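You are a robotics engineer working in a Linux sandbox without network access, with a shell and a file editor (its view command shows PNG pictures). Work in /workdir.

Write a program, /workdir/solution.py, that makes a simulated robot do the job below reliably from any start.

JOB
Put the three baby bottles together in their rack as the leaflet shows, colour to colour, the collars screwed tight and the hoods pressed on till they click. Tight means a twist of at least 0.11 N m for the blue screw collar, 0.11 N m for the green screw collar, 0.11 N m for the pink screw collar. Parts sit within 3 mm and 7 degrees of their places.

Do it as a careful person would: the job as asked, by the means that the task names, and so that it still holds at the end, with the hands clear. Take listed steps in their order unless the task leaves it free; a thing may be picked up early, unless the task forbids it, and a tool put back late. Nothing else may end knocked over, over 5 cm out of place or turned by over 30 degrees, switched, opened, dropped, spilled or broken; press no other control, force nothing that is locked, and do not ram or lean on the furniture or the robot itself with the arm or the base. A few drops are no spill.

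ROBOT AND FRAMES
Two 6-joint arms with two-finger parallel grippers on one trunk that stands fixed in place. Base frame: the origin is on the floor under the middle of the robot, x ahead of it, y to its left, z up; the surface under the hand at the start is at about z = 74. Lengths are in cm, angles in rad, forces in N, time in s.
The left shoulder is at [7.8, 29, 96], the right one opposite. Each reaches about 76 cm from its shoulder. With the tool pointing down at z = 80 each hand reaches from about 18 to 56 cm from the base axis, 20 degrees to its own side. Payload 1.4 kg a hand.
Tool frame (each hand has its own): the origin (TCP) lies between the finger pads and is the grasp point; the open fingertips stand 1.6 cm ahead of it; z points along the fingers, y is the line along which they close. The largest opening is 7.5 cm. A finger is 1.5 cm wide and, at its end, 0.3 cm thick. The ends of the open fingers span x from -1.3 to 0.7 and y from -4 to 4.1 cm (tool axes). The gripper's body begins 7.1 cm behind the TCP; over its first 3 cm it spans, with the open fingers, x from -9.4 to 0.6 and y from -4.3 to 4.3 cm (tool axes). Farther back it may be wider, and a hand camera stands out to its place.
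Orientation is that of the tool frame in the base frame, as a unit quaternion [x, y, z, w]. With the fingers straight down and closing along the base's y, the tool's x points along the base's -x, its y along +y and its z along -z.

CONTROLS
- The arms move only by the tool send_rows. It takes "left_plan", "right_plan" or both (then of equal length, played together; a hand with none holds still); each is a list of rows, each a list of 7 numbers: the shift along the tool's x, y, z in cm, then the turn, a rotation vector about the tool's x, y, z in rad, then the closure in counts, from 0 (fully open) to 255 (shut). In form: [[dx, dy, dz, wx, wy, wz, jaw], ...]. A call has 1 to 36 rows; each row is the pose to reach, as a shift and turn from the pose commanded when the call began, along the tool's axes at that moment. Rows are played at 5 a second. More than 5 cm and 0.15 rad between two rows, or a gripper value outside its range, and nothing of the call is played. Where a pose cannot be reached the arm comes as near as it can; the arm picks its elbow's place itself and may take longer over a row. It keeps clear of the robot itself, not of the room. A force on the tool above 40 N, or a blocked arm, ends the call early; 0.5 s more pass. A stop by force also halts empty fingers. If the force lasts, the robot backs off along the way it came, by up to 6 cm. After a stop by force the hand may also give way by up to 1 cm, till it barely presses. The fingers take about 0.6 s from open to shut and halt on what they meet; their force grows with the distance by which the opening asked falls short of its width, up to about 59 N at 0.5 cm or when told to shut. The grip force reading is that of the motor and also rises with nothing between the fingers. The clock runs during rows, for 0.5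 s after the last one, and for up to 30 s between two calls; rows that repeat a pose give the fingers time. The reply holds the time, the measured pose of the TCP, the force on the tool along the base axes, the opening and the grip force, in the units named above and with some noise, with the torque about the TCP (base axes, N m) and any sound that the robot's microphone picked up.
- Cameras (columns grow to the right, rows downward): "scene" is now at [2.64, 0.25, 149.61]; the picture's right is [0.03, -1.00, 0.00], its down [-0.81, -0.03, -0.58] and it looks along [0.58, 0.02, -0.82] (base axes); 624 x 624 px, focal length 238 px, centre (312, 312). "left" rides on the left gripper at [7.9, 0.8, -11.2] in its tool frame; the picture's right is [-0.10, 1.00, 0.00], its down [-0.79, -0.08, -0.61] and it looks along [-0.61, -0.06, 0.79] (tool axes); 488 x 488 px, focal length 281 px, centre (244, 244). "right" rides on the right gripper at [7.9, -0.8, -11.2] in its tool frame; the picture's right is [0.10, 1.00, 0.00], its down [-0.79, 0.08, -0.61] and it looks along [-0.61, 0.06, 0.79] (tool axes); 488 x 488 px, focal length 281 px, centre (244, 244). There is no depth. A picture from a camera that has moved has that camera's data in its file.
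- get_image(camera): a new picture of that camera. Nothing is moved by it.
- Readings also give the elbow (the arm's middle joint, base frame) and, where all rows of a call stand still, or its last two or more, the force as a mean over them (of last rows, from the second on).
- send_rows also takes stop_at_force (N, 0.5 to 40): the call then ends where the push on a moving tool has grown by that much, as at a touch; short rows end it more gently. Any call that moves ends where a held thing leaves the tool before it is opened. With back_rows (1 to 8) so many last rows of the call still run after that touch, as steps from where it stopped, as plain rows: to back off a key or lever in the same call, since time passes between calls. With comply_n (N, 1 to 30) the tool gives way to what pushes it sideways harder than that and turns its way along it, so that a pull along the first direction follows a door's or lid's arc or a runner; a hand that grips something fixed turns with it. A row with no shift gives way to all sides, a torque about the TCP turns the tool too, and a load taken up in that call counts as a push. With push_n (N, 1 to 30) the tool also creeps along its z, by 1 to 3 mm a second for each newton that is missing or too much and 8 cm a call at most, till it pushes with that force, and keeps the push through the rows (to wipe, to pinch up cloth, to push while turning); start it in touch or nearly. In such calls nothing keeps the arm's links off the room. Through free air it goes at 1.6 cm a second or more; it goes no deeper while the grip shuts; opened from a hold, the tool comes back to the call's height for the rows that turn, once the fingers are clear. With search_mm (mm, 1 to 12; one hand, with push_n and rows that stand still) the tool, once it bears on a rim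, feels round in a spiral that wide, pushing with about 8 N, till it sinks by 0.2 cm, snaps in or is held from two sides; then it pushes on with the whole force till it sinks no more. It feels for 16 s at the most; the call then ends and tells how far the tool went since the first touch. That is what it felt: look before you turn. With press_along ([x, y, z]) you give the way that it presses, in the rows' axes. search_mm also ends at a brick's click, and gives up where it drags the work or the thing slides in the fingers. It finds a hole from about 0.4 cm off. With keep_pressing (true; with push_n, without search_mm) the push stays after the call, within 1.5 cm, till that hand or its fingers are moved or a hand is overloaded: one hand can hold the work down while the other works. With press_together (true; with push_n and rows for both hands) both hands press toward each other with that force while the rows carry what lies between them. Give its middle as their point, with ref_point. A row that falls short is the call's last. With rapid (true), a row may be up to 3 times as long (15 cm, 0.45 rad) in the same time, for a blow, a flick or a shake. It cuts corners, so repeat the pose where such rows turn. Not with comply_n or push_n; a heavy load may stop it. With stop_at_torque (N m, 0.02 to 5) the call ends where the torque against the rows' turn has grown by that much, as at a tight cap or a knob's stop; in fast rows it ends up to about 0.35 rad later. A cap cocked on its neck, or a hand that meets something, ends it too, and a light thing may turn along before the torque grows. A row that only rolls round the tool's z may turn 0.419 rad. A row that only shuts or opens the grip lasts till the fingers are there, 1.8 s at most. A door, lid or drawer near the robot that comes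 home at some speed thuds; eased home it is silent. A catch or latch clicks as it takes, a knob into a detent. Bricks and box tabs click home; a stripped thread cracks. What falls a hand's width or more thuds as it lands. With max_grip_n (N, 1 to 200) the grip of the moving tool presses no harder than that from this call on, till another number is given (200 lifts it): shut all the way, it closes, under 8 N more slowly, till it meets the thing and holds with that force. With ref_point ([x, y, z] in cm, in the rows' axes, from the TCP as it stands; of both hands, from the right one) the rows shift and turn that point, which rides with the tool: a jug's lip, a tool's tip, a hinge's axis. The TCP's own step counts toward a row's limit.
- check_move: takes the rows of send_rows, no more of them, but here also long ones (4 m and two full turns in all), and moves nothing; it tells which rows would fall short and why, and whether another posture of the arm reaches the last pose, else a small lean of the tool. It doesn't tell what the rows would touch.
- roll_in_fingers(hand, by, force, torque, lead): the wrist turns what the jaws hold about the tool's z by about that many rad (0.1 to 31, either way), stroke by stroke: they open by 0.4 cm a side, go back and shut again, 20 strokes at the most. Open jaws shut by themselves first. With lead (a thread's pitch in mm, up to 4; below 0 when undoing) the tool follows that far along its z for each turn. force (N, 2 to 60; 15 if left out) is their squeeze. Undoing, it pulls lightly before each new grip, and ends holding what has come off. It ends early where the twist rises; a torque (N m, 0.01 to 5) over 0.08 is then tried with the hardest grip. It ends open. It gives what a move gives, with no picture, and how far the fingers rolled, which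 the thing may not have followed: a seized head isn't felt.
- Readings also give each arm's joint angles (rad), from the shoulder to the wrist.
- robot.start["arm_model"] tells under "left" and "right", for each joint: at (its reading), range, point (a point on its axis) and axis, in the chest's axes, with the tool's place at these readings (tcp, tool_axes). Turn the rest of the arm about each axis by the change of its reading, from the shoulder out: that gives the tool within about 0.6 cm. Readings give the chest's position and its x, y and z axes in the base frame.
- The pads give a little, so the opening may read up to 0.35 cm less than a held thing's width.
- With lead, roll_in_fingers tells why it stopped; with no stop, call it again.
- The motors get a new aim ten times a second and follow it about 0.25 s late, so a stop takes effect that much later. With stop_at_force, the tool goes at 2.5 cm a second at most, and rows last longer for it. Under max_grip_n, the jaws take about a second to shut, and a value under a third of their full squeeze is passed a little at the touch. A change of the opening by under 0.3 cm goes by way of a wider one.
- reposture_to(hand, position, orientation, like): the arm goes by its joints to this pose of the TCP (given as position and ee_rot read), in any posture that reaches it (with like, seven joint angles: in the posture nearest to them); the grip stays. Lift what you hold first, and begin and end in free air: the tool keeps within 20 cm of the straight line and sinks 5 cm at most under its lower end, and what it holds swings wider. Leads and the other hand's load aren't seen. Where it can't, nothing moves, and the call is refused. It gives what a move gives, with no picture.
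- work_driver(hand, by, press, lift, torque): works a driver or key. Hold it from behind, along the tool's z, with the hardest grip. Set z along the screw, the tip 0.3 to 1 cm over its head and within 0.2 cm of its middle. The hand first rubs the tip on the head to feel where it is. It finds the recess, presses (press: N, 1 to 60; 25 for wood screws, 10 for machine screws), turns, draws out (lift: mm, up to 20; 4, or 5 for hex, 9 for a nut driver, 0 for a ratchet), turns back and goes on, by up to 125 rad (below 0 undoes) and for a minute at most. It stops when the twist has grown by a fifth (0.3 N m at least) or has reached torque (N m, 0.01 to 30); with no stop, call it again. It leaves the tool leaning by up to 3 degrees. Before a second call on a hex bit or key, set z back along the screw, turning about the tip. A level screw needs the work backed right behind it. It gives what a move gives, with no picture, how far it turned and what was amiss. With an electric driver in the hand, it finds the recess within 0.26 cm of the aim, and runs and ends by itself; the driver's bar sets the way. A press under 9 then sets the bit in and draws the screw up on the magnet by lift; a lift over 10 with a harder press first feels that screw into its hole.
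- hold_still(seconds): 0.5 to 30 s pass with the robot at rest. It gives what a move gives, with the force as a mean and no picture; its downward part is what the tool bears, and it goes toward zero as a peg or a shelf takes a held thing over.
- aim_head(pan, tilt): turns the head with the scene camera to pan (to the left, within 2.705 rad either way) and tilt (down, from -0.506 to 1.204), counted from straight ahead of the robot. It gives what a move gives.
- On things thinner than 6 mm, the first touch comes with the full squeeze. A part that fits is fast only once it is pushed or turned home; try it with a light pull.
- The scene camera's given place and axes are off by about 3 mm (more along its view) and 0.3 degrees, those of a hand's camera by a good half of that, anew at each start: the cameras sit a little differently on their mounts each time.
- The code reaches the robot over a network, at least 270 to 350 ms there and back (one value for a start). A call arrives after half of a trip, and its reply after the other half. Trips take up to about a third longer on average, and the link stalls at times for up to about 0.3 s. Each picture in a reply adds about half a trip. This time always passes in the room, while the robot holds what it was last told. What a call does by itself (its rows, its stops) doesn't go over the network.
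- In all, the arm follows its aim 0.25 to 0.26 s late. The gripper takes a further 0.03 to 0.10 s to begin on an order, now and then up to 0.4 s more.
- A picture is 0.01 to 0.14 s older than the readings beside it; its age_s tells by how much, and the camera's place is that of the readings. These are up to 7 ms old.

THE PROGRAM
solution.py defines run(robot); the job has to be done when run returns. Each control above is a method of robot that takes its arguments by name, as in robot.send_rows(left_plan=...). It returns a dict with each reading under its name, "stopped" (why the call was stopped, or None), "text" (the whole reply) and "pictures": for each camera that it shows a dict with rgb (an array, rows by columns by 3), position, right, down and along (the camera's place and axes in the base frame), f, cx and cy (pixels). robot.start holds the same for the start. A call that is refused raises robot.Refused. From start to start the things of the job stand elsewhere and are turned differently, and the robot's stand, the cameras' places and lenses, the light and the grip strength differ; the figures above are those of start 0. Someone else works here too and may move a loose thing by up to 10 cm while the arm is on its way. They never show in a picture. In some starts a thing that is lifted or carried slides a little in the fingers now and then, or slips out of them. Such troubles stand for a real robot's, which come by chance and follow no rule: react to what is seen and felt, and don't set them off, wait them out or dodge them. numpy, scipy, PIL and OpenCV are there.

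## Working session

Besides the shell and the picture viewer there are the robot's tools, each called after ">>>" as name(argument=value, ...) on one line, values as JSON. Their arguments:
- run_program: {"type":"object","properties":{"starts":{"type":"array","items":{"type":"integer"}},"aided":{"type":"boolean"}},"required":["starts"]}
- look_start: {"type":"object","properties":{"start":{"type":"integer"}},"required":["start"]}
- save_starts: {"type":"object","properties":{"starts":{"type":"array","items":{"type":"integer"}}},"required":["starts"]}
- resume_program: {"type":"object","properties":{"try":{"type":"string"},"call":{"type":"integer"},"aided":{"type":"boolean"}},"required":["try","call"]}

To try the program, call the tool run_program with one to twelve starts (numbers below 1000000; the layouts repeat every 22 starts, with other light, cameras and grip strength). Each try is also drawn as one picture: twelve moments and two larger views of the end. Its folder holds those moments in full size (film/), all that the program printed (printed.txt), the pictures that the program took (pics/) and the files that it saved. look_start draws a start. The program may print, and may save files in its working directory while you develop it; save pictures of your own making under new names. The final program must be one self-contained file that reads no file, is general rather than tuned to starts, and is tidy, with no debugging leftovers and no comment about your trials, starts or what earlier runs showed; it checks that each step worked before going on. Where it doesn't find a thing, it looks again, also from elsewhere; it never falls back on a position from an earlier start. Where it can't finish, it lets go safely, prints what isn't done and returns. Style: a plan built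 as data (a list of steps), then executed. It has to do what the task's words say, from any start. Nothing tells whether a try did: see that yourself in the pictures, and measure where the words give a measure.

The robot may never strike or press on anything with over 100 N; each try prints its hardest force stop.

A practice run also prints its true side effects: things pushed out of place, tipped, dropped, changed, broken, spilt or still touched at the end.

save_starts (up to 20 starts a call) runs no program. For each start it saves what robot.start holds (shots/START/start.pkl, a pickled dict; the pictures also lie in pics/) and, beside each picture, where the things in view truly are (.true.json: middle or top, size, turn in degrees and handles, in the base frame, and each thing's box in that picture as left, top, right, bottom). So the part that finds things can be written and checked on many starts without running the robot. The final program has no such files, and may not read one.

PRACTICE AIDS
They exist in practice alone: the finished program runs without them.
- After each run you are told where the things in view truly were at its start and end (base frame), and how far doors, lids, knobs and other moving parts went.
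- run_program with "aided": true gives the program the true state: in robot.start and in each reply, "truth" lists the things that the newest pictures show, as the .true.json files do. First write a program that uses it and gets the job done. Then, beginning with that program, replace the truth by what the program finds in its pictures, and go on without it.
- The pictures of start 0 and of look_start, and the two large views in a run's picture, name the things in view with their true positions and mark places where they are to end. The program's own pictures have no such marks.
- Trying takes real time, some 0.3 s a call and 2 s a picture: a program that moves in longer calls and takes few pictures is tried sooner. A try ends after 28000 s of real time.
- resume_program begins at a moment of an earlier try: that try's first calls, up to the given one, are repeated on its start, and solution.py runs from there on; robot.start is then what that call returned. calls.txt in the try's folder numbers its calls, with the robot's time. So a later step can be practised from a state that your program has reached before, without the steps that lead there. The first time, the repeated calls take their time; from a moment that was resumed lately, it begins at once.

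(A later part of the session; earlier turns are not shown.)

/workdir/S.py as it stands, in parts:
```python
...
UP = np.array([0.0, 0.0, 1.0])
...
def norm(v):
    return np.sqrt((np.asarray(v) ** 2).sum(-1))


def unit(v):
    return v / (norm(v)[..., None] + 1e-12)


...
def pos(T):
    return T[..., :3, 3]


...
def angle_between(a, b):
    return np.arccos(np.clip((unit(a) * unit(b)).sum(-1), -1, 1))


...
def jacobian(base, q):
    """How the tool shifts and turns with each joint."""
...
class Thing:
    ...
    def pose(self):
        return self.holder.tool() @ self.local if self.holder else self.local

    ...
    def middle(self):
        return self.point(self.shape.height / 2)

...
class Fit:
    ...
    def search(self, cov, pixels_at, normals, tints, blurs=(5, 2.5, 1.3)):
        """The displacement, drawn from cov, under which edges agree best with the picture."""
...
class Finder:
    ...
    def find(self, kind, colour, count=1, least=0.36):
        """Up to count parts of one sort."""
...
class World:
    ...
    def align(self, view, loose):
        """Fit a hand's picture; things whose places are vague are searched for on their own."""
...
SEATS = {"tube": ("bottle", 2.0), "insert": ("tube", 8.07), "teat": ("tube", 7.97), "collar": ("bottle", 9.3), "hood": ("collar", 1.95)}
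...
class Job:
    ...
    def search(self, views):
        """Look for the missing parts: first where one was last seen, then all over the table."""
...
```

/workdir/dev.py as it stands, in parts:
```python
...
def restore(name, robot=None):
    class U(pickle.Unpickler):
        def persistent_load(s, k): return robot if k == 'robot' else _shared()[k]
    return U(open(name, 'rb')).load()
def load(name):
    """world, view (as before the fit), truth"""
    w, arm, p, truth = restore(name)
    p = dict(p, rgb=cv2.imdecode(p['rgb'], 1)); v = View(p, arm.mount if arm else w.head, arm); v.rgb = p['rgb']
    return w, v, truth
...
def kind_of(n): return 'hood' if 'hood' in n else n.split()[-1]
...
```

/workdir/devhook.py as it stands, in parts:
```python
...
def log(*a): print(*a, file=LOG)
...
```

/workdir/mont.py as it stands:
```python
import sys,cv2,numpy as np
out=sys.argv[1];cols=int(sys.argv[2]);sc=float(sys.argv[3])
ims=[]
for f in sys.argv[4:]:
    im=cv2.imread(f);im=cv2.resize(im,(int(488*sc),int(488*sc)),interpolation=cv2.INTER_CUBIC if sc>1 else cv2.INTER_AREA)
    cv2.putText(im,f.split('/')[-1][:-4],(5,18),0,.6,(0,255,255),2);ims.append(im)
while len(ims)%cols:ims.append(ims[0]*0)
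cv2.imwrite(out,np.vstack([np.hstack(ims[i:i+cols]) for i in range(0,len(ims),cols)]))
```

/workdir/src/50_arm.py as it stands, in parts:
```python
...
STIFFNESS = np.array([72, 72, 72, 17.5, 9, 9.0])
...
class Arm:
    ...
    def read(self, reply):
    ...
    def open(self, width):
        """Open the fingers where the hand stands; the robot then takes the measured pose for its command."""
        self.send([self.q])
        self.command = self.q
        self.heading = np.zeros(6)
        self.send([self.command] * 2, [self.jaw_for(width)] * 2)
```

```bash
cd /workdir && cat > tmp/fr.py <<'E'
from dev import *
np.set_printoptions(precision=1)
rec=[r for s in (0,4) for r in pickle.load(open(f'runs/027_start{s}/rec.pkl','rb'))]
E=[];Tq=[];H=[];Q=[];M=[]
for r in rec:
    if r[2]=='travel': continue
    name,n,k,c,q0,q1,h,F,T,q2,ja,p=r
    side=1 if name=='left' else -1; base=np.array([6,30.*side,96])
    J=jacobian(base,q2); tau=-(F@J[:3]/100+T@J[3:])
    E.append((c-q2)*1e3);Tq.append(tau);H.append(h);Q.append(q2);M.append((q2-q0)*1e3)
E,Tq,H,Q,M=map(np.array,(E,Tq,H,Q,M))
for i in range(54): print(i//6+1,i%6,'e',E[i],'tau/k',Tq[i]/STIFFNESS*1e3,'moved',M[i], 'el %.2f'%Q[i,2])
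for j in range(6):
    sl=abs(M[:,j])>2
    s=np.sign(M[sl,j])
    print(j,'e*s mean/sd',(E[sl,j]*s).mean(),(E[sl,j]*s).std(),'tau*s',(Tq[sl,j]*s).mean()/STIFFNESS[j]*1e3,(Tq[sl,j]*s).std()/STIFFNESS[j]*1e3,'corr',np.corrcoef(E[sl,j]*s,Tq[sl,j]*s)[0,1])
E
python3 tmp/fr.py
```

```text
1 0 e [  7.1 -33.7  -0.    3.4  -9.4 -10.5] tau/k [ -1.8 -11.2  -5.6   4.5   4.5 -13.3] moved [ 10.4  -2.  -36.6  22.3 -10.2 -19. ] el 0.91
1 1 e [-5.9 19.8  3.3 -3.1 14.3 13.1] tau/k [ -3.3  -2.4 -15.2 -68.8  14.7 -12.3] moved [ -7.2  18.5  14.1 -19.2   3.1   7. ] el 0.93
1 2 e [ -4.2  21.9 -16.2 -11.1 -13.7 -14.2] tau/k [ -10.7  -30.9  -55.1 -191.5   29.6  -52.7] moved [-21.1  25.8 -19.8 -13.7  -5.   -4. ] el 0.91
1 3 e [  4.  -40.3   9.5   9.7  10.7  15.3] tau/k [ -1.4   6.5  24.9 108.8   6.   31.9] moved [21.  -4.8  7.6 17.6 17.  11.1] el 0.92
1 4 e [  4.4  33.4 -38.4  -5.8  11.4  12. ] tau/k [   4.4  -25.4  -51.5 -188.4   -3.   -24.4] moved [ 11.4  -1.5   3.8 -24.5  12.8   8. ] el 0.92
1 5 e [ -6.1 -24.4  -4.2  19.3 -10.4 -18. ] tau/k [  0.7  20.6  45.3 166.9 -11.5  23.9] moved [-16.6 -20.5  28.4  10.3  -5.7 -12. ] el 0.95
2 0 e [  9.7 -14.5   8.9  -8.8   9.9  16.7] tau/k [  8.4   8.   25.3  63.5 -34.7  24.9] moved [ 10.8 -22.1  11.2 -10.7  15.5  13.1] el 1.89
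2 1 e [ -3.3  16.3 -25.3  15.8 -10.8 -10.8] tau/k [ -4.5  -9.  -33.7 -91.9  16.3 -28.9] moved [-21.6   2.6  -6.4  17.1 -10.7 -15.2] el 1.89
2 2 e [  6.7 -22.2 -16.8   7.3 -12.8  14.1] tau/k [  5.6 -15.4 -18.6  -9.  -40.6  17. ] moved [ 15.8 -15.  -18.1  13.9 -14.9   5. ] el 1.87
2 3 e [ -3.6  18.6   7.5  -8.7  12.7 -14.1] tau/k [ -3.8  12.6  13.1  -2.3  30.7 -19.6] moved [-18.9  -1.6  22.3 -10.1   8.   -6.9] el 1.89
2 4 e [ -5.4  15.7  15.7 -15.6  11.2 -12.1] tau/k [ -0.2  10.3  10.7  -2.2  11.5 -11.3] moved [ -2.3   4.9   6.9  -2.   14.2 -10. ] el 1.90
2 5 e [  8.8 -20.8 -23.9  16.2 -13.3  17.9] tau/k [ -0.3 -11.1  -9.4  10.8 -13.5  13.6] moved [ 11.9 -12.   -6.8  16.2 -11.9  12. ] el 1.89
3 0 e [ -6.2 -18.8 -13.4  -5.6   9.7 -14.4] tau/k [-4.7 -0.2 18.7 73.3 19.3 16.7] moved [-15.1 -24.2 -11.9 -15.5  11.5 -12.9] el 1.44
3 1 e [ 3.9 29.5  3.5 14.5 -9.2 12.3] tau/k [  2.9  11.1   3.6 -14.4 -30.7   2.8] moved [ 12.    6.1  26.6  14.2 -10.9  11. ] el 1.46
3 2 e [  9.2 -25.8 -20.  -16.1 -10.3 -10.3] tau/k [  1.4 -18.7 -12.4  -0.7  -1.4 -13.8] moved [  3.5 -10.   -8.6  -8.6 -20.8 -19. ] el 1.45
3 3 e [ 0.9 12.5 20.2 12.5 12.4 21.2] tau/k [-3.1 14.4 14.  19.2  6.6 15. ] moved [-22.7  26.1   5.6  19.5  13.9   3.1] el 1.46
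3 4 e [  3.  -36.  -19.8 -10.8  11.5 -17.6] tau/k [  2.4 -21.4 -19.9 -24.8  16.8 -19. ] moved [  7.   -3.4 -17.3  -8.7  16.   -7.1] el 1.44
3 5 e [ -3.   17.7   9.8  17.3 -10.   12.5] tau/k [  1.6  10.3   6.7  -0.9 -18.4   6.2] moved [ -7.3  25.   12.4   3.4 -18.9   5. ] el 1.45
4 0 e [  2.3 -40.7  18.1   2.1 -11.   10.9] tau/k [  8.   17.2  46.9 197.9 -19.4   7.7] moved [ 17.8  -5.1   2.4  23.6 -19.2   8.1] el 0.80
4 1 e [ -5.   10.7  22.4 -21.4   8.2 -17.2] tau/k [ 8.2 25.1 28.4 83.8 -9.3 -7.7] moved [-20.4  34.3 -51.8  -7.6  11.8  -4.9] el 0.74
4 2 e [  0.9  27.5 -14.7  -7.6 -12.2 -17.5] tau/k [   0.4  -30.   -56.1 -221.8   -4.4   -7. ] moved [ 24.2   9.4 -21.8 -17.9  -4.8 -14.1] el 0.72
4 3 e [ -3.2 -34.1   9.9   1.6  11.3  12.3] tau/k [ -4.1  27.4  51.6 202.   12.1   6. ] moved [-4.7 -8.2 23.1 21.8 17.2 13.9] el 0.75
4 4 e [ -5.7  28.3 -19.3  22.6  -9.8 -14.6] tau/k [  6.1   6.2  -1.  -19.6 -18.8  -4. ] moved [-15.6   3.9  42.3   2.6 -12.1  -3. ] el 0.79
4 5 e [  4.7 -29.8 -21.3  -4.   14.1  15.8] tau/k [ 1.4  0.9 19.8 97.9 -0.6 10.6] moved [  6.9 -17.1  -8.7 -27.5  10.   15. ] el 0.78
5 0 e [  2.4  17.9   8.8  -7.1   8.7 -15.4] tau/k [  0.7  10.7  14.3  13.2   9.5 -10.3] moved [ 17.4   9.1   9.  -26.1   7.3  -9.1] el 1.98
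5 1 e [ -2.  -16.4 -22.   12.2  -8.6  16.3] tau/k [ -6.9 -12.   -8.2  13.5  21.3   3. ] moved [ -8.2 -18.4  -6.    7.3  -5.4   2.1] el 1.97
5 2 e [  3.3 -11.8  10.4  13.5 -14.7 -14.1] tau/k [  7.6   8.6  30.1  86.4 -34.1   0.6] moved [ 21.5 -27.   18.9  15.8 -13.8 -18.1] el 1.99
5 3 e [ -5.   15.3 -25.1 -14.6   7.1   7. ] tau/k [  4.3 -11.5 -35.  -96.1 -17.5  12.8] moved [-3.   2.9 -4.4 -3.2 17.  13. ] el 1.98
5 4 e [  5.  -15.2  16.3 -14.    7.9 -18.6] tau/k [ 1.4  4.6 30.1 93.2  5.3 -4.8] moved [ 15.9 -17.6   9.6  -2.8  13.   -9. ] el 1.99
5 5 e [ -1.5  16.8 -22.   11.2  -8.   19.7] tau/k [ -5.3 -10.6 -33.7 -85.5  15.7   1.5] moved [-8.9  5.9 -1.3  7.5 -9.1  3. ] el 1.99
6 0 e [  1.4 -32.9 -15.1 -23.4  14.1   9.9] tau/k [  5.4 -21.2 -13.2  -4.2  12.   14. ] moved [ 19.7  -4.4 -10.3   1.4   8.7  21.1] el 1.38
6 1 e [ -4.   24.7  16.9  11.8 -12.   -8.4] tau/k [ -7.2  15.3   9.4   4.4   2.4 -15.2] moved [-11.2   2.9  14.8  15.5  -6.7  -8.9] el 1.39
6 2 e [  7.7 -31.2  15.  -17.7  19.4  17.5] tau/k [-10.    9.   35.8 114.9  14.1 -29.6] moved [ 11.   -0.6  14.5 -11.4  13.7   9.9] el 1.41
6 3 e [ -6.7  28.5 -28.9  15.8 -13.  -16.9] tau/k [  11.9  -16.7  -43.6 -126.8   -7.    32. ] moved [-13.4   0.7   5.5   1.3 -21.  -10.1] el 1.41
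6 4 e [  3.6  19.  -11.8 -19.5  21.7  15.2] tau/k [ 12.2  -6.4 -25.8 -92.7 -16.7  46.5] moved [  5.2  10.2 -16.2  -5.3   4.9   9.1] el 1.40
6 5 e [ -6.  -29.8  13.5  10.3 -15.8 -12.3] tau/k [-19.7   9.3  39.  135.4  31.1 -55. ] moved [ -9.3 -11.9  18.9  13.9 -15.9  -4. ] el 1.42
7 0 e [  2.2  18.3 -12.5  13.8 -12.4  11.3] tau/k [   2.6  -16.5  -40.6 -121.9  -21.1   27.4] moved [  6.6   7.8 -14.3   5.2 -18.8   4. ] el 1.36
7 1 e [ -4.2 -31.1  19.6 -14.3  12.7 -12.7] tau/k [ -5.6  11.6  37.4 121.1  29.9 -29.3] moved [-9.9 -0.1  6.9 -2.1  2.  -4. ] el 1.36
7 2 e [ -7.2 -32.3  15.7  14.5 -11.8  13.8] tau/k [  1.2  11.4  42.1 146.4 -14.6  -5. ] moved [-5.2 -3.  14.2 15.4 -3.9 16. ] el 1.38
7 3 e [  3.2  23.7 -23.6 -12.1  10.9 -19.2] tau/k [   4.4  -12.1  -37.3 -123.9   -1.9    6. ] moved [ 19.3   4.6 -10.7  -6.8   6.9  -5. ] el 1.37
7 4 e [ -4.5  27.4 -28.5 -12.5 -10.7  19.8] tau/k [   4.6  -11.3  -37.6 -129.5  -25.9   32.2] moved [ -6.9  11.9   0.5 -19.4 -12.    1. ] el 1.37
7 5 e [  4.4 -27.2  11.6  13.6  13.1 -14.9] tau/k [  1.4  14.4  42.6 140.7   6.6 -22.9] moved [  6.4 -12.   10.1  14.1   9.3  -1.1] el 1.38
8 0 e [ -4.4 -29.6  18.1 -13.8 -10.1  17.9] tau/k [ -0.4  12.5  36.2 100.4  -7.2   0.4] moved [-15.6 -12.9   3.4 -19.3 -18.2  15.1] el 1.68
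8 1 e [  4.5  19.4 -23.4  16.5  12.9 -16.1] tau/k [   8.5  -15.3  -41.2 -113.6  -19.5   11. ] moved [ 6.7 11.5 -6.5 11.9  5.1 -1. ] el 1.68
8 2 e [ -8.8 -31.1 -21.2  12.5   9.1 -14.2] tau/k [ -6.4 -19.8 -10.4  14.9  34.6 -15.9] moved [-16.6  -3.7  -7.2  19.3  12.8  -6. ] el 1.67
8 3 e [  3.7  19.4   0.6  -0.7 -11.6  12.1] tau/k [  4.8  14.4  12.    5.  -27.5  16.1] moved [  9.1  20.1  31.7 -27.   -7.   16. ] el 1.70
8 4 e [  7.  -31.5  15.5 -13.4  14.6  13. ] tau/k [  4.5  15.3  43.1 118.4 -15.7   0.2] moved [ 7.9 -2.5 17.1 -5.6 10.1  3. ] el 1.72
8 5 e [ -3.3  21.6 -22.   11.7  -6.7 -11.1] tau/k [  -2.6  -12.7  -41.  -118.3    4.1   -0.2] moved [ -5.9   4.8 -18.8  18.3 -22.6  -5.1] el 1.70
9 0 e [ -2.3  21.9  12.7   8.6 -14.8  -8.8] tau/k [ -7.   13.    9.5   2.3  29.1 -12.9] moved [ -7.2   7.5   4.8  17.8 -11.   -8.9] el 1.65
9 1 e [  7.9 -22.7 -21.7 -12.   11.1  16.4] tau/k [  1.5 -17.3 -15.9 -16.  -14.8   9.2] moved [ 12.5 -14.8  -8.9 -19.7  19.8   2.9] el 1.64
9 2 e [ -5.2 -24.2 -23.   21.2 -16.1 -12.4] tau/k [ -2.3 -18.  -12.7   1.9  -9.8  -9.4] moved [-16.1  -8.7  -6.5   5.2 -15.9  -3. ] el 1.63
9 3 e [ 5.9 20.  10.2 -9.2 14.2 14.9] tau/k [ 2.7 16.9 13.8  5.2  3.9  7.9] moved [  4.7  15.1  11.9 -11.5  18.6   5.1] el 1.64
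9 4 e [  9.8  18.1  20.1   9.2 -16.4  20.7] tau/k [ 0.5 14.9 10.   2.1 -6.6 10.9] moved [ 10.5  17.3   9.4  12.1 -10.2   9. ] el 1.65
9 5 e [ -7.2 -32.9  -7.1 -16.5  12.1 -14.4] tau/k [ -5.2 -17.4 -14.2 -12.5  16.8 -15.2] moved [-16.3 -11.  -32.2  -0.4  10.1  -9.1] el 1.62
0 e*s mean/sd 6.105647583576977 2.6744403025419095 tau*s 4.281870749974154 5.600076682386566 corr 0.05984913583168373
1 e*s mean/sd 21.41924499468563 8.834554945421063 tau*s 2.0675598581853185 14.76250417523582 corr -0.031158937474699697
2 e*s mean/sd 14.9874706958458 9.415426997937013 tau*s 20.874977150809645 16.82103732190119 corr 0.39771414470189803
3 e*s mean/sd 14.204561975237928 7.511000284477896 tau*s 13.225284150666146 82.44344173289845 corr -0.0626928430330003
4 e*s mean/sd 12.411927733995379 3.0957403747564567 tau*s 6.414393126698615 21.88665936142898 corr 0.031642793926295563
5 e*s mean/sd 14.176255076895497 2.8202735895234547 tau*s 10.982196202745982 16.618075363778374 corr -0.0614236814693786
```

```bash
cd /workdir && python3 mont.py tmp/m.png 2 0.8 runs/025_start0/snap/0044.jpg runs/025_start0/snap/0048.jpg runs/025_start0/snap/0054.jpg runs/025_start0/snap/0082.jpg; python3 - <<'E'
from dev import *
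for n in (44,48,110):
    f=sorted(glob.glob('runs/025_start0/snap/*.pkl'))
    f=[x for x in f if int(x[-8:-4])>=n][0]
    w,arm,p,truth=restore(f)
    print(f,[ (t['name'],t['centre'],t['tilt'],t['yaw']) for t in truth if 'bottle' in t['name'] or 'rack' in t['name']][:4], pos(w.rack.local))
print(truth[0], [t['name'] for t in truth])
E
```

```text
runs/025_start0/snap/0044.pkl [('blue baby bottle', [50.8, 7.3, 81.7], 2, -155.0), ('bottle teat', [45.8, -20.5, 77.1], 0, -33.0), ('green baby bottle', [76.5, 29.6, 78.9], 0, -33.0), ('bottle teat', [36.2, -40.1, 77.1], 0, 78.0)] [50.88 -2.3  74.  ]
runs/025_start0/snap/0048.pkl [('blue baby bottle', [51.9, 6.6, 80.5], 13, -156.0), ('bottle teat', [45.8, -20.5, 77.1], 0, -33.0), ('green baby bottle', [76.5, 29.6, 78.9], 0, -33.0), ('bottle teat', [36.2, -40.1, 77.1], 0, 78.0)] [50.89 -2.3  74.  ]
runs/025_start0/snap/0112.pkl [('blue baby bottle', [50.9, 7.1, 79.7], 0, -153.0), ('bottle teat', [45.8, -20.5, 77.1], 0, -33.0), ('green baby bottle', [76.5, 29.6, 78.9], 0, -33.0), ('bottle teat', [36.2, -40.1, 77.1], 0, 78.0)] [50.82 -2.28 74.  ]
{'name': 'blue baby bottle', 'centre': [50.9, 7.1, 79.7], 'size': [5.1, 5.1, 9.8], 'yaw': -153.0, 'tilt': 0, 'foot_top_z': [74.8, 84.6]} ['blue baby bottle', 'vent tube', 'vent insert', 'bottle teat', 'green baby bottle', 'vent tube', 'vent insert', 'bottle teat', 'pink baby bottle', 'vent tube', 'vent insert', 'bottle teat', 'blue screw collar', 'blue teat hood', 'green screw collar', 'green teat hood']
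```

View /workdir/tmp/m.png

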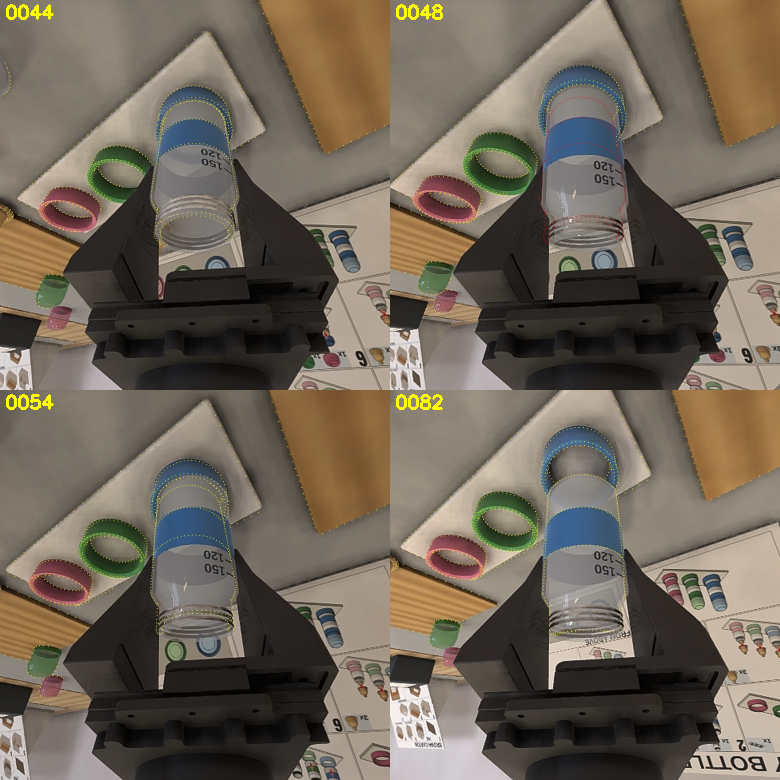

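```bash
cd /workdir && cat > tmp/ins.py <<'E'
import sys,re
for run in sys.argv[2:]:
    L=open(f'runs/{run}/log.txt').read().split('\n'); on=False; k=0
    for i,l in enumerate(L):
        if l.startswith('SET_IN'):
            on=re.search(sys.argv[1],l); k=0
            if on: print(run[4:],re.sub(r'\[.*?\]|final True|rest','',l))
        elif l.startswith(('PICK','STEP','SET_DOWN')): on=False
        elif on and 'sits' in l:
            k+=1
            if k>2 and 'False' in l: continue
            looks=[x for x in L[max(0,i-9):i] if 'LOOK' in x]
            mv=[x for x in L[i-3:i] if 'miss' in x]
            e=lambda x:(x.split()[0]+' '+(re.search(r's\d\.\d\d',x).group(0) if re.search(r's\d\.\d\d',x) else '')+' '+x[x.find('ERR')+3:][:32]) if x else ''
            print('   pre',e(looks[-2]) if len(looks)>1 else '','| miss',re.search(r'miss (\[.*?\])',mv[-1]).group(1) if mv else '','| post',e(looks[-1]),'|',re.sub(r'[a-z]{4,} ','',l.strip()))
E
python3 tmp/ins.py 'tube|insert' 025_start0 025_start4 025_start8 | sed 's/  */ /g'
```

```text
start0 SET_IN tube t78 left lean 66 w3.89 d0 fall 1.36 t0
 pre #231 s0.94 [ 0.15 -0.33 0.2 ] t0/1 | miss [0.13 0.07 0.01] | post #233 s0.97 [ 0.26 -0.35 0.08] t0/2 | True [ 0.1 -0.12 1.42] t0.4 1.3565217391304347
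 pre #233 s0.97 [ 0.26 -0.35 0.08] t0/2 | miss [-0.13 0.07 -0.44] | post #237 s0.96 [-0.21 -0.08 0.2 ] t0/0 | True [ 0.03 -0.05 0.24] t0.1
start0 SET_IN tube t77 left lean 76 w3.89 d0.6 fall 1.15 t0
 pre #253 s0.96 [-0.19 -0.08 0.6 ] t1/1 | miss [ 0. -0.04 0.25] | post #255 s0.92 [-0.19 -0.01 0.31] t1/2 | True [0.06 0.01 1.25] t0.6 1.1478260869565218
 pre #255 s0.92 [-0.19 -0.01 0.31] t1/2 | miss [ 0.06 -0.01 -0.14] | post #259 s0.89 [ 0.09 0.04 -0.4 ] t5/0 | True [-0.06 0.06 -0.35] t5.0
start0 SET_IN tube t79 left lean 78 w3.88 d0 fall 1.04 t0
 pre #278 s0.93 [ 0.04 -0.32 0.62] t0/2 | miss [-0.02 -0.24 0.38] | post #280 s0.92 [ 0.01 -0.39 0.44] t1/3 | True [ 0.1 -0.12 1.38] t0.6 1.0434782608695652
 pre #280 s0.92 [ 0.01 -0.39 0.44] t1/3 | miss [ 0.12 -0.05 -0.58] | post #284 s0.95 [-0.17 -0.32 -0.72] t0/0 | F[ 0.03 -0.06 -0.68] t0.5
start0 SET_IN tube t3 right lean 11 w4.06 d0.6 fall 1.15 t0
start0 SET_IN tube t4 right lean 14 w4.06 d0.6 fall 1.25 t0
 pre #307 s0.86 [-0.03 -0.14 -0.04] t1/1 | miss [ 0.32 -0.04 -0. ] | post #309 s0.82 [ 0.01 -0.29 0.02] t0/0 | True [0.3 0.08 1.26] t0.1 1.2521739130434781
 pre #309 s0.82 [ 0.01 -0.29 0.02] t0/0 | miss [ 0.05 -0. -0.73] | post #313 s0.90 [-0.18 -0.25 0.04] t1/0 | True [0.11 0.01 0.08] t0.6
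start0 SET_IN insert t1 left lean 19 w2.28 d0 fall 0.00 t0
 pre #330 s0.97 [-0.25 -0.09 -0.04] t1/1 | miss [-0.17 0.01 0.15] | post #335 s0.92 [-0.22 -0.02 -0.18] t1/1 | True [-0.14 0.05 0.31] t0.7 0.0
 pre #335 s0.92 [-0.22 -0.02 -0.18] t1/1 | miss [-0.11 0.09 -0.24] | post #339 s0.94 [-0.16 -0.04 -0.06] t0/0 | True [0.12 0.13 0.02] t0.2
start0 SET_IN insert t4 left lean 29 w2.32 d0 fall 0.00 t0
start0 SET_IN insert t25 left lean 25 w2.32 d0 fall 0.00 t0
start0 SET_IN insert t2 left lean 25 w2.32 d0 fall 0.00 t0
start0 SET_IN insert t2 left lean 27 w2.32 d0 fall 0.00 t0
 pre #365 s0.95 [-0.2 -0.12 0.06] t1/2 | miss [0.11 0. 0.68] | post #370 s0.94 [-0.26 -0.09 -0.18] t2/2 | F[ 0.23 -0.05 0.81] t1.5 0.0
 pre #376 s0.94 [-0.31 -0.18 0.04] t0/1 | miss [ 0.35 -0.24 1.19] | post #379 s0.94 [-0.35 -0.18 0.04] t2/3 | F[ 0.34 -0.25 1.13] t1.7 0.0
 pre #385 s0.95 [-0.34 -0.03 0.06] t0/1 | miss [ 0.12 -0.02 0.31] | post #387 s0.96 [-0.29 -0.11 0.09] t0/1 | True [-0. -0.08 0.18] t0.4 0.0
 pre #387 s0.96 [-0.29 -0.11 0.09] t0/1 | miss [-0.28 0.08 0. ] | post #391 s0.88 [-0.35 -0.12 0.05] t0/0 | True [-0.06 -0.09 0.15] t0.3
start0 SET_IN insert t2 right lean 33 w2.29 d0 fall 0.00 t0
 pre #409 s0.74 [-0.05 -0.12 -0.04] t0/3 | miss [ 0.12 -0.05 -0.01] | post #411 s0.85 [-0.11 -0.3 -0.18] t1/4 | True [ 0.01 0.08 -0.01] t1.1 0.0
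 pre #411 s0.85 [-0.11 -0.3 -0.18] t1/4 | miss [0.37 0.23 0.56] | post #415 s0.88 [-0.21 -0.31 -0.09] t0/0 | True [ 0.01 0.07 -0.03] t0.4
start4 SET_IN tube t72 left lean -49 w3.85 d0 fall 1.25 t0
 pre #242 s0.91 [ 0.4 -0.37 -0.04] t0/2 | miss [-0.04 -0.04 0.12] | post #244 s0.89 [ 0.39 -0.28 -0.1 ] t2/1 | True [-0.12 -0.26 1.34] t1.5 1.2521739130434781
 pre #244 s0.89 [ 0.39 -0.28 -0.1 ] t2/1 | miss [-0.02 0.09 0.02] | post #248 s0.79 [ 0.34 -0.23 0.13] t1/0 | True [ 0.03 -0.01 0.16] t0.9
start4 SET_IN tube t89 left lean 79 w3.73 d0 fall 0.94 t0
start4 SET_IN tube t8 left lean 84 w3.73 d0 fall 0.73 t0
start4 SET_IN tube t84 left lean 55 w3.88 d0 fall 1.36 t0
 pre #304 s0.81 [ 0.37 -0.36 0.06] t0/1 | miss [ 0.18 -0.15 0.31] | post #309 s0.85 [ 0.37 -0.4 -0. ] t1/1 | True [ 0.26 -0.11 1.54] t0.8 1.3565217391304347
 pre #309 s0.85 [ 0.37 -0.4 -0. ] t1/1 | miss [ 0.02 -0.16 0.17] | post #313 s0.96 [ 0.35 -0.24 -0.01] t0/0 | True [-0.06 0.05 0.03] t0.2
start4 SET_IN tube t79 right lean -26 w3.86 d0 fall 1.15 t0
 pre #331 s0.82 [ 0.45 -0.4 -0.02] t0/0 | miss [-0.05 0.29 0.59] | post #334 s0.87 [ 0.39 -0.37 -0.14] t1/2 | F[-0.03 0.31 1.7 ] t1.1 1.1478260869565218
 pre #338 s0.85 [ 0.47 -0.35 -0.13] t1/0 | miss [0.06 0.08 0.25] | post #340 s0.83 [ 0.46 -0.48 -0.11] t1/1 | F[0.03 0.29 1.52] t1.0 1.1478260869565218
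start4 SET_IN tube t78 right lean -36 w3.82 d0 fall 1.57 t0
 pre #384 s0.77 [ 0.42 -0.41 0.03] t0/1 | miss [0.15 0.15 0.59] | post #387 s0.79 [ 0.35 -0.32 -0.19] t1/2 | F[ 0.34 -0.05 2.15] t1.5 1.5652173913043477
 pre #389 s0.76 [ 0.37 -0.47 -0.11] t0/1 | miss [0.12 0.19 0.44] | post #391 s0.77 [ 0.39 -0.37 -0.21] t1/1 | F[ 0.28 -0. 2.13] t1.1 1.5652173913043477
start4 SET_IN tube t78 right lean -36 w3.82 d0 fall 1.57 t0
 pre #434 s0.75 [ 0.3 -0.35 -0.14] t0/0 | miss [0.19 0.25 0.49] | post #436 s0.79 [ 0.32 -0.25 -0.16] t1/2 | F[0.31 0.21 2.08] t1.2 1.5652173913043477
 pre #442 s0.75 [ 0.32 -0.35 -0.18] t0/1 | miss [0.14 0.14 0.45] | post #447 s0.79 [ 0.3 -0.24 -0.26] t1/1 | F[ 0.39 -0.07 2.07] t1.3 1.5652173913043477
start4 SET_IN tube t78 left lean 72 w3.90 d0 fall 1.04 t0
 pre #490 s0.93 [ 0.53 -0.54 0.29] t1/1 | miss [-0.13 -0.07 -0.03] | post #493 s0.93 [ 0.5 -0.58 0.12] t0/1 | True [0.09 0.08 0.96] t0.4 1.0434782608695652
 pre #493 s0.93 [ 0.5 -0.58 0.12] t0/1 | miss [ 0.01 -0.02 -0.16] | post #497 s0.99 [ 0.26 -0.38 -0.02] t0/0 | True [ 0.05 -0.02 0.02] t0.2
start4 SET_IN insert t1 left lean 7 w2.30 d0 fall 0.00 t0
 pre #513 s0.92 [ 0.21 -0.22 0.02] t2/1 | miss [-0.14 0.01 0.26] | post #515 s0.98 [ 0.22 -0.23 0.03] t1/1 | True [-0.21 0.09 0.31] t0.5 0.0
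 pre #515 s0.98 [ 0.22 -0.23 0.03] t1/1 | miss [0.17 0.01 0.35] | post #519 s0.89 [ 0.3 -0.22 -0.09] t1/0 | True [-0.03 -0. -0.01] t0.9
start4 SET_IN insert t2 left lean 12 w2.27 d0 fall 0.00 t0
 pre #535 s0.86 [ 0.38 -0.32 -0.18] t2/2 | miss [ 0.06 -0.15 0.5 ] | post #540 s0.89 [ 0.44 -0.32 -0.15] t1/1 | F[ 0.12 -0.06 0.52] t0.6 0.0
 pre #546 s0.88 [ 0.36 -0.24 -0.08] t1/1 | miss [-0.03 -0.11 0.62] | post #551 s0.88 [ 0.31 -0.33 -0.05] t0/1 | F[-0.01 0.03 0.62] t0.4 0.0
start4 SET_IN insert t25 left lean 9 w2.30 d0 fall 0.00 t0
start4 SET_IN insert t7 left lean 2 w2.30 d0 fall 0.00 t0
 pre #595 s0.62 [ 0.36 -0.25 -0.27] t1/32 | miss [ 0.09 -0.07 0.34] | post #597 s0.65 [ 0.32 -0.22 -0.37] t1/33 | True [ 0.1 -0.06 0.3 ] t0.7 0.0
 pre #597 s0.65 [ 0.32 -0.22 -0.37] t1/33 | miss [ 0.18 -0.06 0.6 ] | post #601 s0.67 [ 0.3 -0.25 -0.45] t1/34 | True [0.08 0.01 0.22] t1.1
start4 SET_IN insert t2 right lean 13 w2.27 d0 fall 0.00 t0
start4 SET_IN insert t6 right lean 19 w2.27 d0 fall 0.00 t0
 pre #622 s0.68 [ 0.45 -0.23 -0.24] t3/6 | miss [-0.06 -0.13 0.76] | post #627 s0.78 [ 0.41 -0.18 -0.19] t1/9 | F[ 0. -0.11 0.88] t1.3 0.0
 pre #632 s0.80 [ 0.41 -0.3 -0.15] t2/7 | miss [-0.03 -0.02 0.22] | post #636 s0.87 [ 0.34 -0.35 -0.1 ] t0/9 | True [-0.07 -0.08 0.17] t0.2 0.0
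 pre #636 s0.87 [ 0.34 -0.35 -0.1 ] t0/9 | miss [-0.15 -0.04 -0.01] | post #640 s0.91 [ 0.41 -0.3 -0.2 ] t1/0 | True [ 0.01 -0.03 -0.13] t0.5
start8 SET_IN tube t73 left lean -31 w3.87 d0 fall 1.36 t0
 pre #292 s0.81 [-0.04 0.25 -0.09] t1/1 | miss [-0.05 -0.04 -0.09] | post #296 s0.83 [-0.16 0.18 -0.15] t1/1 | True [-0.01 0.14 1.29] t0.6 1.3565217391304347
 pre #296 s0.83 [-0.16 0.18 -0.15] t1/1 | miss [0.13 0.02 0.29] | post #300 s0.72 [-0.02 0.26 0.16] t2/0 | True [-0.18 0.12 0.19] t2.1
start8 SET_IN tube t73 left lean -42 w3.86 d0 fall 1.36 t0
 pre #320 s0.87 [ 0.14 0.28 -0.13] t0/2 | miss [ 0.01 -0.03 0.01] | post #322 s0.83 [ 0.17 0.28 -0.14] t1/2 | True [-0.05 -0. 1.41] t0.5 1.3565217391304347
 pre #322 s0.83 [ 0.17 0.28 -0.14] t1/2 | miss [0.07 0.09 0.05] | post #326 s0.83 [0. 0.16 0.11] t2/0 | True [0.09 0.08 0.17] t1.7
start8 SET_IN tube t80 left lean 79 w3.90 d0 fall 1.15 t0
start8 SET_IN tube t1 left lean 79 w3.86 d0 fall 1.46 t0
 pre #349 s0.83 [ 0.6 -0.12 0.32] t1/2 | miss [-0.08 0.08 0.06] | post #351 s0.86 [ 0.58 -0.1 -0.03] t0/2 | True [-0.11 -0.02 1.29] t0.1 1.4608695652173913
 pre #351 s0.86 [ 0.58 -0.1 -0.03] t0/2 | miss [ 0.14 -0.03 0.12] | post #355 s0.79 [ 0.18 -0.03 0.01] t1/0 | True [-0.01 -0.06 0.03] t1.4
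start8 SET_IN insert t11 left lean 4 w2.31 d0 fall 0.00 t0
 pre #372 s0.79 [-0.09 0.03 0.1 ] t2/13 | miss [ 0.06 -0.05 0.51] | post #376 s0.74 [-0.08 -0.04 0.18] t1/16 | F[ 0.01 -0.06 0.55] t0.6 0.0
 pre #378 s0.67 [-0.1 -0.02 0.25] t0/16 | miss [-0.05 -0.06 0.43] | post #380 s0.76 [-0.07 -0.03 0.13] t0/17 | F[-0.07 -0.05 0.5 ] t0.1 0.0
start8 SET_IN insert t1 left lean 13 w2.26 d0 fall 0.15 t0
 pre #413 s0.76 [ 0.29 0.12 -0.49] t1/2 | miss [-0.12 -0.08 0.49] | post #416 s0.77 [ 0.29 -0.01 -0.39] t0/1 | F[-0.12 0.06 0.58] t0.1 0.15
 pre #421 s0.83 [ 0.07 0.12 -0.31] t1/1 | miss [-0.09 0.22 0.59] | post #424 s0.82 [ 0.07 0.15 -0.24] t0/0 | F[-0.14 0.12 0.74] t0.1 0.15
start8 SET_IN insert t1 left lean 17 w2.29 d0 fall 0.00 t0
 pre #464 s0.84 [ 0.22 0.1 -0.35] t1/2 | miss [0.11 0.02 0.13] | post #469 s0.79 [ 0.22 0.06 -0.35] t1/2 | True [0.11 0.02 0.13] t1.0 0.0
 pre #469 s0.79 [ 0.22 0.06 -0.35] t1/2 | miss [-0.08 0.13 -0.24] | post #473 s0.93 [ 0.18 0.14 -0.3 ] t0/0 | True [ 0.07 -0. -0.21] t0.3
start8 SET_IN insert t0 left lean 37 w2.25 d0 fall 0.00 t0
 pre #488 s0.87 [ 0.11 -0.02 -0.03] t1/1 | miss [-0.14 0.08 -0.14] | post #493 s0.94 [ 0.1 -0.02 -0.03] t1/1 | True [-0.15 0.11 0.03] t1.0 0.0
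 pre #493 s0.94 [ 0.1 -0.02 -0.03] t1/1 | miss [-0.14 0.14 -0.49] | post #497 s0.82 [ 0.38 -0.16 -0.2 ] t1/0 | True [ 0.13 -0.02 -0.14] t0.8
start8 SET_IN insert t2 left lean 13 w2.31 d0 fall 0.00 t0
 pre #509 s0.80 [ 0.19 0.16 -0.39] t1/2 | miss [-0.11 0.07 0.57] | post #511 s0.87 [ 0.23 0.08 -0.37] t1/2 | F[-0.09 0.06 0.6 ] t1.0 0.0
 pre #516 s0.80 [ 0.29 0.14 -0.33] t0/2 | miss [-0.04 0.03 0.52] | post #518 s0.88 [ 0.25 0.08 -0.37] t0/1 | F[-0.07 0.06 0.6 ] t0.4 0.0
start8 SET_IN insert t2 left lean 11 w2.29 d0 fall 0.00 t0
 pre #558 s0.87 [ 0.07 0.22 -0.24] t1/2 | miss [0.1 0.01 0.01] | post #560 s0.96 [ 0.02 0.18 -0.28] t1/3 | True [ 0.09 -0.04 -0.01] t0.7 0.0
 pre #560 s0.96 [ 0.02 0.18 -0.28] t1/3 | miss [ 0.07 -0.02 0.11] | post #564 s0.93 [-0.07 0.19 -0.17] t1/0 | True [ 0.11 -0.02 -0.1 ] t1.0
```

```bash
cd /workdir && cat > tmp/rel.py <<'E'
from dev import *
import re
def near(truth, thing):
    c=[t for t in truth if kind_of(t['name'])==thing.kind and norm(thing.middle()-t['centre'])<2.5]
    return c[0] if c else None
for run in sys.argv[2:]:
    L=open(f'runs/{run}/log.txt').read().split('\n'); on=False; k=0
    for i,l in enumerate(L):
        if l.startswith('SET_IN'):
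            on=re.search(sys.argv[1],l); k=0; head=l
        elif l.startswith(('PICK','STEP','SET_DOWN')): on=False
        elif on and 'sits' in l and k<1:
            k+=1
            looks=[int(x.split()[0][1:]) for x in L[max(0,i-9):i] if 'LOOK' in x][-2:]
            out=[]
            for n in looks:
                w,v,truth=load(f'runs/{run}/snap/{n:04d}.pkl'); h=v.arm.held
                if h is None: continue
                fit=w.align(v,[h])
                kind=SEATS[h.kind][0] if h.kind in SEATS else None
                if h.kind=='hood': kind='bottle'
                u=min([t for t in w.things if t.kind==kind and t.seated],key=lambda t:norm((t.middle()-h.middle())[:2])) if kind else None
                th,tu=near(truth,h),u and near(truth,u)
                if not th or (u and not tu): continue
                eh=h.middle()-th['centre']; eu=u.middle()-tu['centre'] if u else np.zeros(3)
                ray=unit(h.middle()-v.eye); fw=unit(ray*[1,1,0]); B=np.array([fw,np.cross(UP,fw),UP])
                true=(np.array(th['centre'])-tu['centre']) if u else np.zeros(3)
                if u: true[2]=th['centre'][2]-h.shape.height/2-(74.8+{'tube':2,'insert':10.07,'teat':9.97,'collar':9.3,'hood':10.6}[h.kind])
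                out.append(f"#{n} rel {B@(eh-eu)} true {B@true} t{np.degrees(angle_between(h.pose()[:3,2],UP)):.0f}/{th['tilt']}")
            print(run[4:],h.kind if h else '',f'view{np.degrees(angle_between(-ray,UP)):.0f}',l.split()[1],*out)
E
python3 tmp/rel.py 'tube|insert|teat|collar|hood' 025_start0 025_start4 025_start8 | sed 's/  */ /g' | sort -s -k2,2
```

```text
start0 collar view75 True #557 rel [-0.06 -0.05 0.1 ] true [-0.01 0.14 2.22] t1/1 #562 rel [-0.09 -0.06 0. ] true [0. 0. 0.12] t0/1
start0 collar view67 False #583 rel [-0.38 -0.02 0.05] true [0.36 0. 2.42] t1/1 #585 rel [0.01 0.04 0.1 ] true [ 1.19 -0.19 2.03] t1/1
start0 collar view88 False #658 rel [-0.39 -0.14 -0.07] true [0.4 0.08 2.62] t0/1 #660 rel [-0.09 -0.25 0.03] true [0.54 0.04 1.22] t2/2
start0 collar view88 True
start0 collar view65 False #728 rel [-0.47 0.15 -0.04] true [ 0.53 -0.12 2.72] t1/1 #732 rel [-0.11 0.06 0.18] true [ 0.44 -0.06 1.03] t1/10
start0 collar view60 True #764 rel [ 0.06 -0.08 2.41] true [-0.08 0.05 2.42] t1/0 #766 rel [-0.29 -0.09 -0.05] true [0.06 0.08 0.03] t1/1
start4 collar view75 False #1035 rel [-0.1 0.03 -0.02] true [0. 0. 2.53] t0/0 #1039 rel [ 0.06 0.03 -0.05] true [ 0.28 -0.02 0.72] t1/2
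start4 collar view45 True #1091 rel [-0.04 -0.09 -0.12] true [0.05 0.13 2.62] t1/1 #1093 rel [ 0.07 0.02 -0.23] true [0. 0. 0.22] t0/1
start8 collar view89 False #670 rel [-0.4 -0.02 0.09] true [0.44 0.06 2.62] t0/0 #672 rel [-0.13 -0.02 0.08] true [ 1.05 -0.13 2.03] t3/3
start8 collar view75 True #730 rel [-0.01 0.01 -0.01] true [-0.1 -0.03 2.42] t0/1 #733 rel [-0.01 0.01 -0. ] true [0.1 0.03 0.03] t1/1
start8 collar view58 True #755 rel [ 0.07 0.03 -0.05] true [-0.18 -0.08 2.72] t0/1 #758 rel [ 0.13 0.1 -0. ] true [-0.09 -0.04 0.12] t0/1
start8 collar view58 False
start8 collar view58 False
start8 collar view58 False
start8 collar view58 False
start8 collar view58 True
start0 hood view77 True #1015 rel [0.18 0.07 0. ] true [-0.14 -0.01 1.5 ] t1/2 #1018 rel [ 0.14 0.09 -0.01] true [-0.06 -0.08 0.2 ] t0/1
start0 hood view64 False #1044 rel [-0.66 0.07 0.06] true [ 0.22 -0.02 1.3 ] t1/3 #1046 rel [-0.56 0.03 0.07] true [0.2 0.11 0.5 ] t0/2
start4 hood view70 True #1176 rel [-0.29 0.02 -0.02] true [ 0.42 -0.03 1.5 ] t0/1 #1181 rel [-0.27 0.01 -0.04] true [0. 0. 0.2] t1/1
start8 hood view89 True #1239 rel [-0.14 0.07 0.1 ] true [0. 0. 1.] t1/2 #1243 rel [-0.16 0.02 -0.1 ] true [ 0.14 -0.01 0.2 ] t1/2
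start8 hood view54 True #1268 rel [-0.17 0.03 0.08] true [0. 0. 0.8] t0/4 #1273 rel [0.04 0.23 0.11] true [ 0.28 -0.06 0.1 ] t1/2
start8 hood view54 True
start0 insert view50 True #330 rel [ 0.01 -0. 0. ] true [-0.08 -0.06 1.48] t1/1 #335 rel [ 0. 0.08 -0.13] true [-0.16 -0.11 0.48] t1/1
start0 insert view57 False #365 rel [-0.12 -0.34 0.11] true [0.32 0.4 1.18] t1/2 #370 rel [ 0.03 -0.31 -0.13] true [0.18 0.41 0.98] t2/2
start0 insert view65 True #409 rel [ 0.21 0.08 -0.02] true [-0.27 -0.09 1.38] t0/3 #411 rel [-0. -0.01 -0.15] true [0.04 0.09 0.18] t1/4
start4 insert view39 True #513 rel [-0.11 -0.04 0.06] true [0.09 0.05 1.18] t2/1 #515 rel [-0.19 -0.1 0.07] true [-0.05 0.09 0.28] t1/1
start4 insert view45 False #535 rel [ 0.08 -0.05 -0.16] true [-0.14 0.02 1.38] t2/2 #540 rel [ 0.13 -0.01 -0.12] true [0. 0. 0.68] t1/1
start4 insert view31 True #595 rel [-0.01 -0.01 -0.25] true [0. 0. 1.38] t1/32 #597 rel [-0.05 -0.1 -0.34] true [0. 0. 0.68] t1/33
start4 insert view53 False #622 rel [ 0.19 0.06 -0.21] true [-0.28 -0.06 1.28] t3/6 #627 rel [ 0.27 0.07 -0.16] true [-0.33 -0.14 1.08] t1/9
start8 insert view29 False #372 rel [-0.23 0.06 0.13] true [ 0.21 -0.07 1.28] t2/13 #376 rel [-0.3 0.04 0.21] true [ 0.21 -0.07 0.38] t1/16
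start8 insert view44 False #413 rel [ 0.37 0.1 -0.45] true [-0.34 -0.23 1.58] t1/2 #416 rel [ 0.51 -0. -0.36] true [-0.63 -0.01 0.98] t0/1
start8 insert view50 True #464 rel [ 0.25 0.01 -0.3 ] true [-0.18 -0.1 1.68] t1/2 #469 rel [ 0.22 0.05 -0.31] true [-0.13 0.04 0.48] t1/2
start8 insert view67 True #488 rel [-0.05 -0. -0.01] true [0. 0. 1.48] t1/1 #493 rel [-0.13 -0.07 -0.01] true [-0.05 0.08 0.08] t1/1
start8 insert view46 False #509 rel [ 0.34 0.14 -0.35] true [-0.37 -0.14 1.58] t1/2 #511 rel [ 0.41 0.08 -0.34] true [-0.5 -0.08 0.98] t1/2
start8 insert view44 True #558 rel [ 0.33 0.08 -0.21] true [-0.28 -0.1 1.38] t1/2 #560 rel [ 0.2 0. -0.25] true [-0.09 -0.03 0.28] t1/3
start0 teat view77 False #433 rel [ 0.38 -0.02 -0.12] true [-0.42 -0.01 2.07] t1/1 #438 rel [1.1 0.01 0.1 ] true [ 0.08 -0.07 1.87] t3/5
start0 teat view73 True #487 rel [ 0.25 0.04 -0.1 ] true [-0.36 0.04 2.27] t1/2 #492 rel [ 0.22 -0.01 -0.08] true [-0.08 0.07 0.37] t0/1
start0 teat view68 True #511 rel [-0.07 -0.03 0.08] true [0.06 0.08 2.07] t0/1 #513 rel [-0.15 -0. -0.03] true [0.06 0.08 0.07] t0/1
start0 teat view55 True #533 rel [ 0.09 -0.05 -0.08] true [-0.09 0.04 2.37] t1/1 #535 rel [ 0.02 -0. -0.13] true [-0.13 -0.05 0.37] t1/2
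start4 teat view42 True #659 rel [0.01 0.07 0.03] true [ 0.13 -0.05 2.17] t1/2 #664 rel [ 0.01 -0.04 -0.01] true [0. 0. 0.07] t0/0
start4 teat view64 False #698 rel [ 0.04 -0. -0.09] true [-0.07 -0.07 2.37] t0/2 #700 rel [ 0.39 0.11 -0.04] true [ 0.14 -0.01 0.97] t2/3
start4 teat view50 False #770 rel [ 0.04 0.02 -0.05] true [-0.02 -0.14 2.17] t0/2 #774 rel [ 0.14 0.02 -0.19] true [-0.08 -0.06 0.67] t0/3
start4 teat view51 False #822 rel [ 0.05 0.08 -0.04] true [-0.07 -0.07 2.37] t1/2 #826 rel [ 0.22 0.01 -0.17] true [-0.15 -0.14 0.67] t1/2
start4 teat view51 False #899 rel [ 0.11 0.02 -0.09] true [-0.21 -0.07 2.17] t1/2 #904 rel [ 0.22 0.1 -0.16] true [-0.07 -0.07 0.67] t1/3
start4 teat view51 False #956 rel [ 0.12 0.06 -0.04] true [-0.08 -0.06 2.37] t0/3 #961 rel [ 0.13 0.08 -0.16] true [-0.08 -0.06 0.77] t0/3
start8 teat view52 False #576 rel [ 0.27 0.04 -0.21] true [-0.38 -0.13 2.17] t2/1 #581 rel [ 0.27 0.05 -0.07] true [-0.22 0.03 0.57] t1/6
start8 teat view73 True #622 rel [-0.07 -0.03 0.14] true [ 0.08 -0.07 2.07] t0/1 #625 rel [-0.02 -0.09 0.05] true [0. 0. 0.07] t0/1
start8 teat view69 False #647 rel [-0.08 0.03 0.09] true [ 0.17 -0.11 2.17] t1/1 #650 rel [0.35 0.04 0.1 ] true [ 0.44 -0.06 1.17] t1/3
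start0 tube view89 True #231 rel [0.43 0.07 0.2 ] true [-0.44 -0.05 3.64] t0/1 #233 rel [0.53 0.1 0.08] true [-0.39 -0.13 1.34] t0/2
start0 tube view101 True #253 rel [-0.16 -0.18 0.6 ] true [0.26 0.15 3.34] t1/1 #255 rel [-0.2 -0.11 0.31] true [0.26 0.15 0.94] t1/2
start0 tube view101 True #278 rel [ 0.28 -0. 0.62] true [-0.28 0.06 3.34] t0/2 #280 rel [ 0.2 -0.13 0.44] true [-0.05 0.08 0.94] t1/3
start0 tube view39 True #309 rel [ 0.24 -0.17 1.22] true [0.05 0.09 1.24] t0/0
start4 tube view13 True #242 rel [ 0.15 0.08 -0.05] true [-0.12 -0.07 4.04] t0/2 #244 rel [ 0.16 0.07 -0. ] true [ 0.06 -0.22 1.44] t2/1
start4 tube view76 True #304 rel [ 0.03 -0.05 0.06] true [0.08 0.21 3.94] t0/1 #309 rel [ 0.06 -0.08 -0. ] true [0.23 0.2 1.54] t1/1
start4 tube view8 False #331 rel [ 0.04 -0. -0.03] true [ 0.09 -0.05 4.04] t0/0 #334 rel [-0.1 0.03 -0.04] true [-0.16 0.12 1.84] t1/2
start4 tube view4 False #384 rel [0.06 0.11 0.03] true [ 0.11 -0.09 4.04] t0/1 #387 rel [ 0.02 0.24 -0.09] true [0.12 0.07 2.34] t1/2
start4 tube view3 False #434 rel [-0. -0.01 -0.14] true [0. 0. 4.04] t0/0 #436 rel [-0.13 0.25 -0.06] true [0.03 0.1 2.24] t1/2
start4 tube view94 True #490 rel [ 0.29 -0.04 0.28] true [-0.33 0.14 3.64] t1/1 #493 rel [ 0.23 -0.01 0.12] true [-0.19 0.11 0.84] t0/1
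start8 tube view4 True #292 rel [ 0.01 0.16 -0.09] true [-0.01 -0.14 3.94] t1/1 #296 rel [-0.09 0.22 -0.15] true [ 0.2 -0.11 1.44] t1/1
start8 tube view6 True #320 rel [ 0.22 0.06 -0.12] true [-0.22 -0.06 4.04] t0/2 #322 rel [ 0.25 0.01 -0.13] true [-0.28 0.04 1.54] t1/2
start8 tube view101 True #349 rel [0.36 0.05 0.3 ] true [-0.31 -0.08 3.64] t1/2 #351 rel [ 0.24 0. -0.05] true [-0.31 -0.08 1.34] t0/2
```

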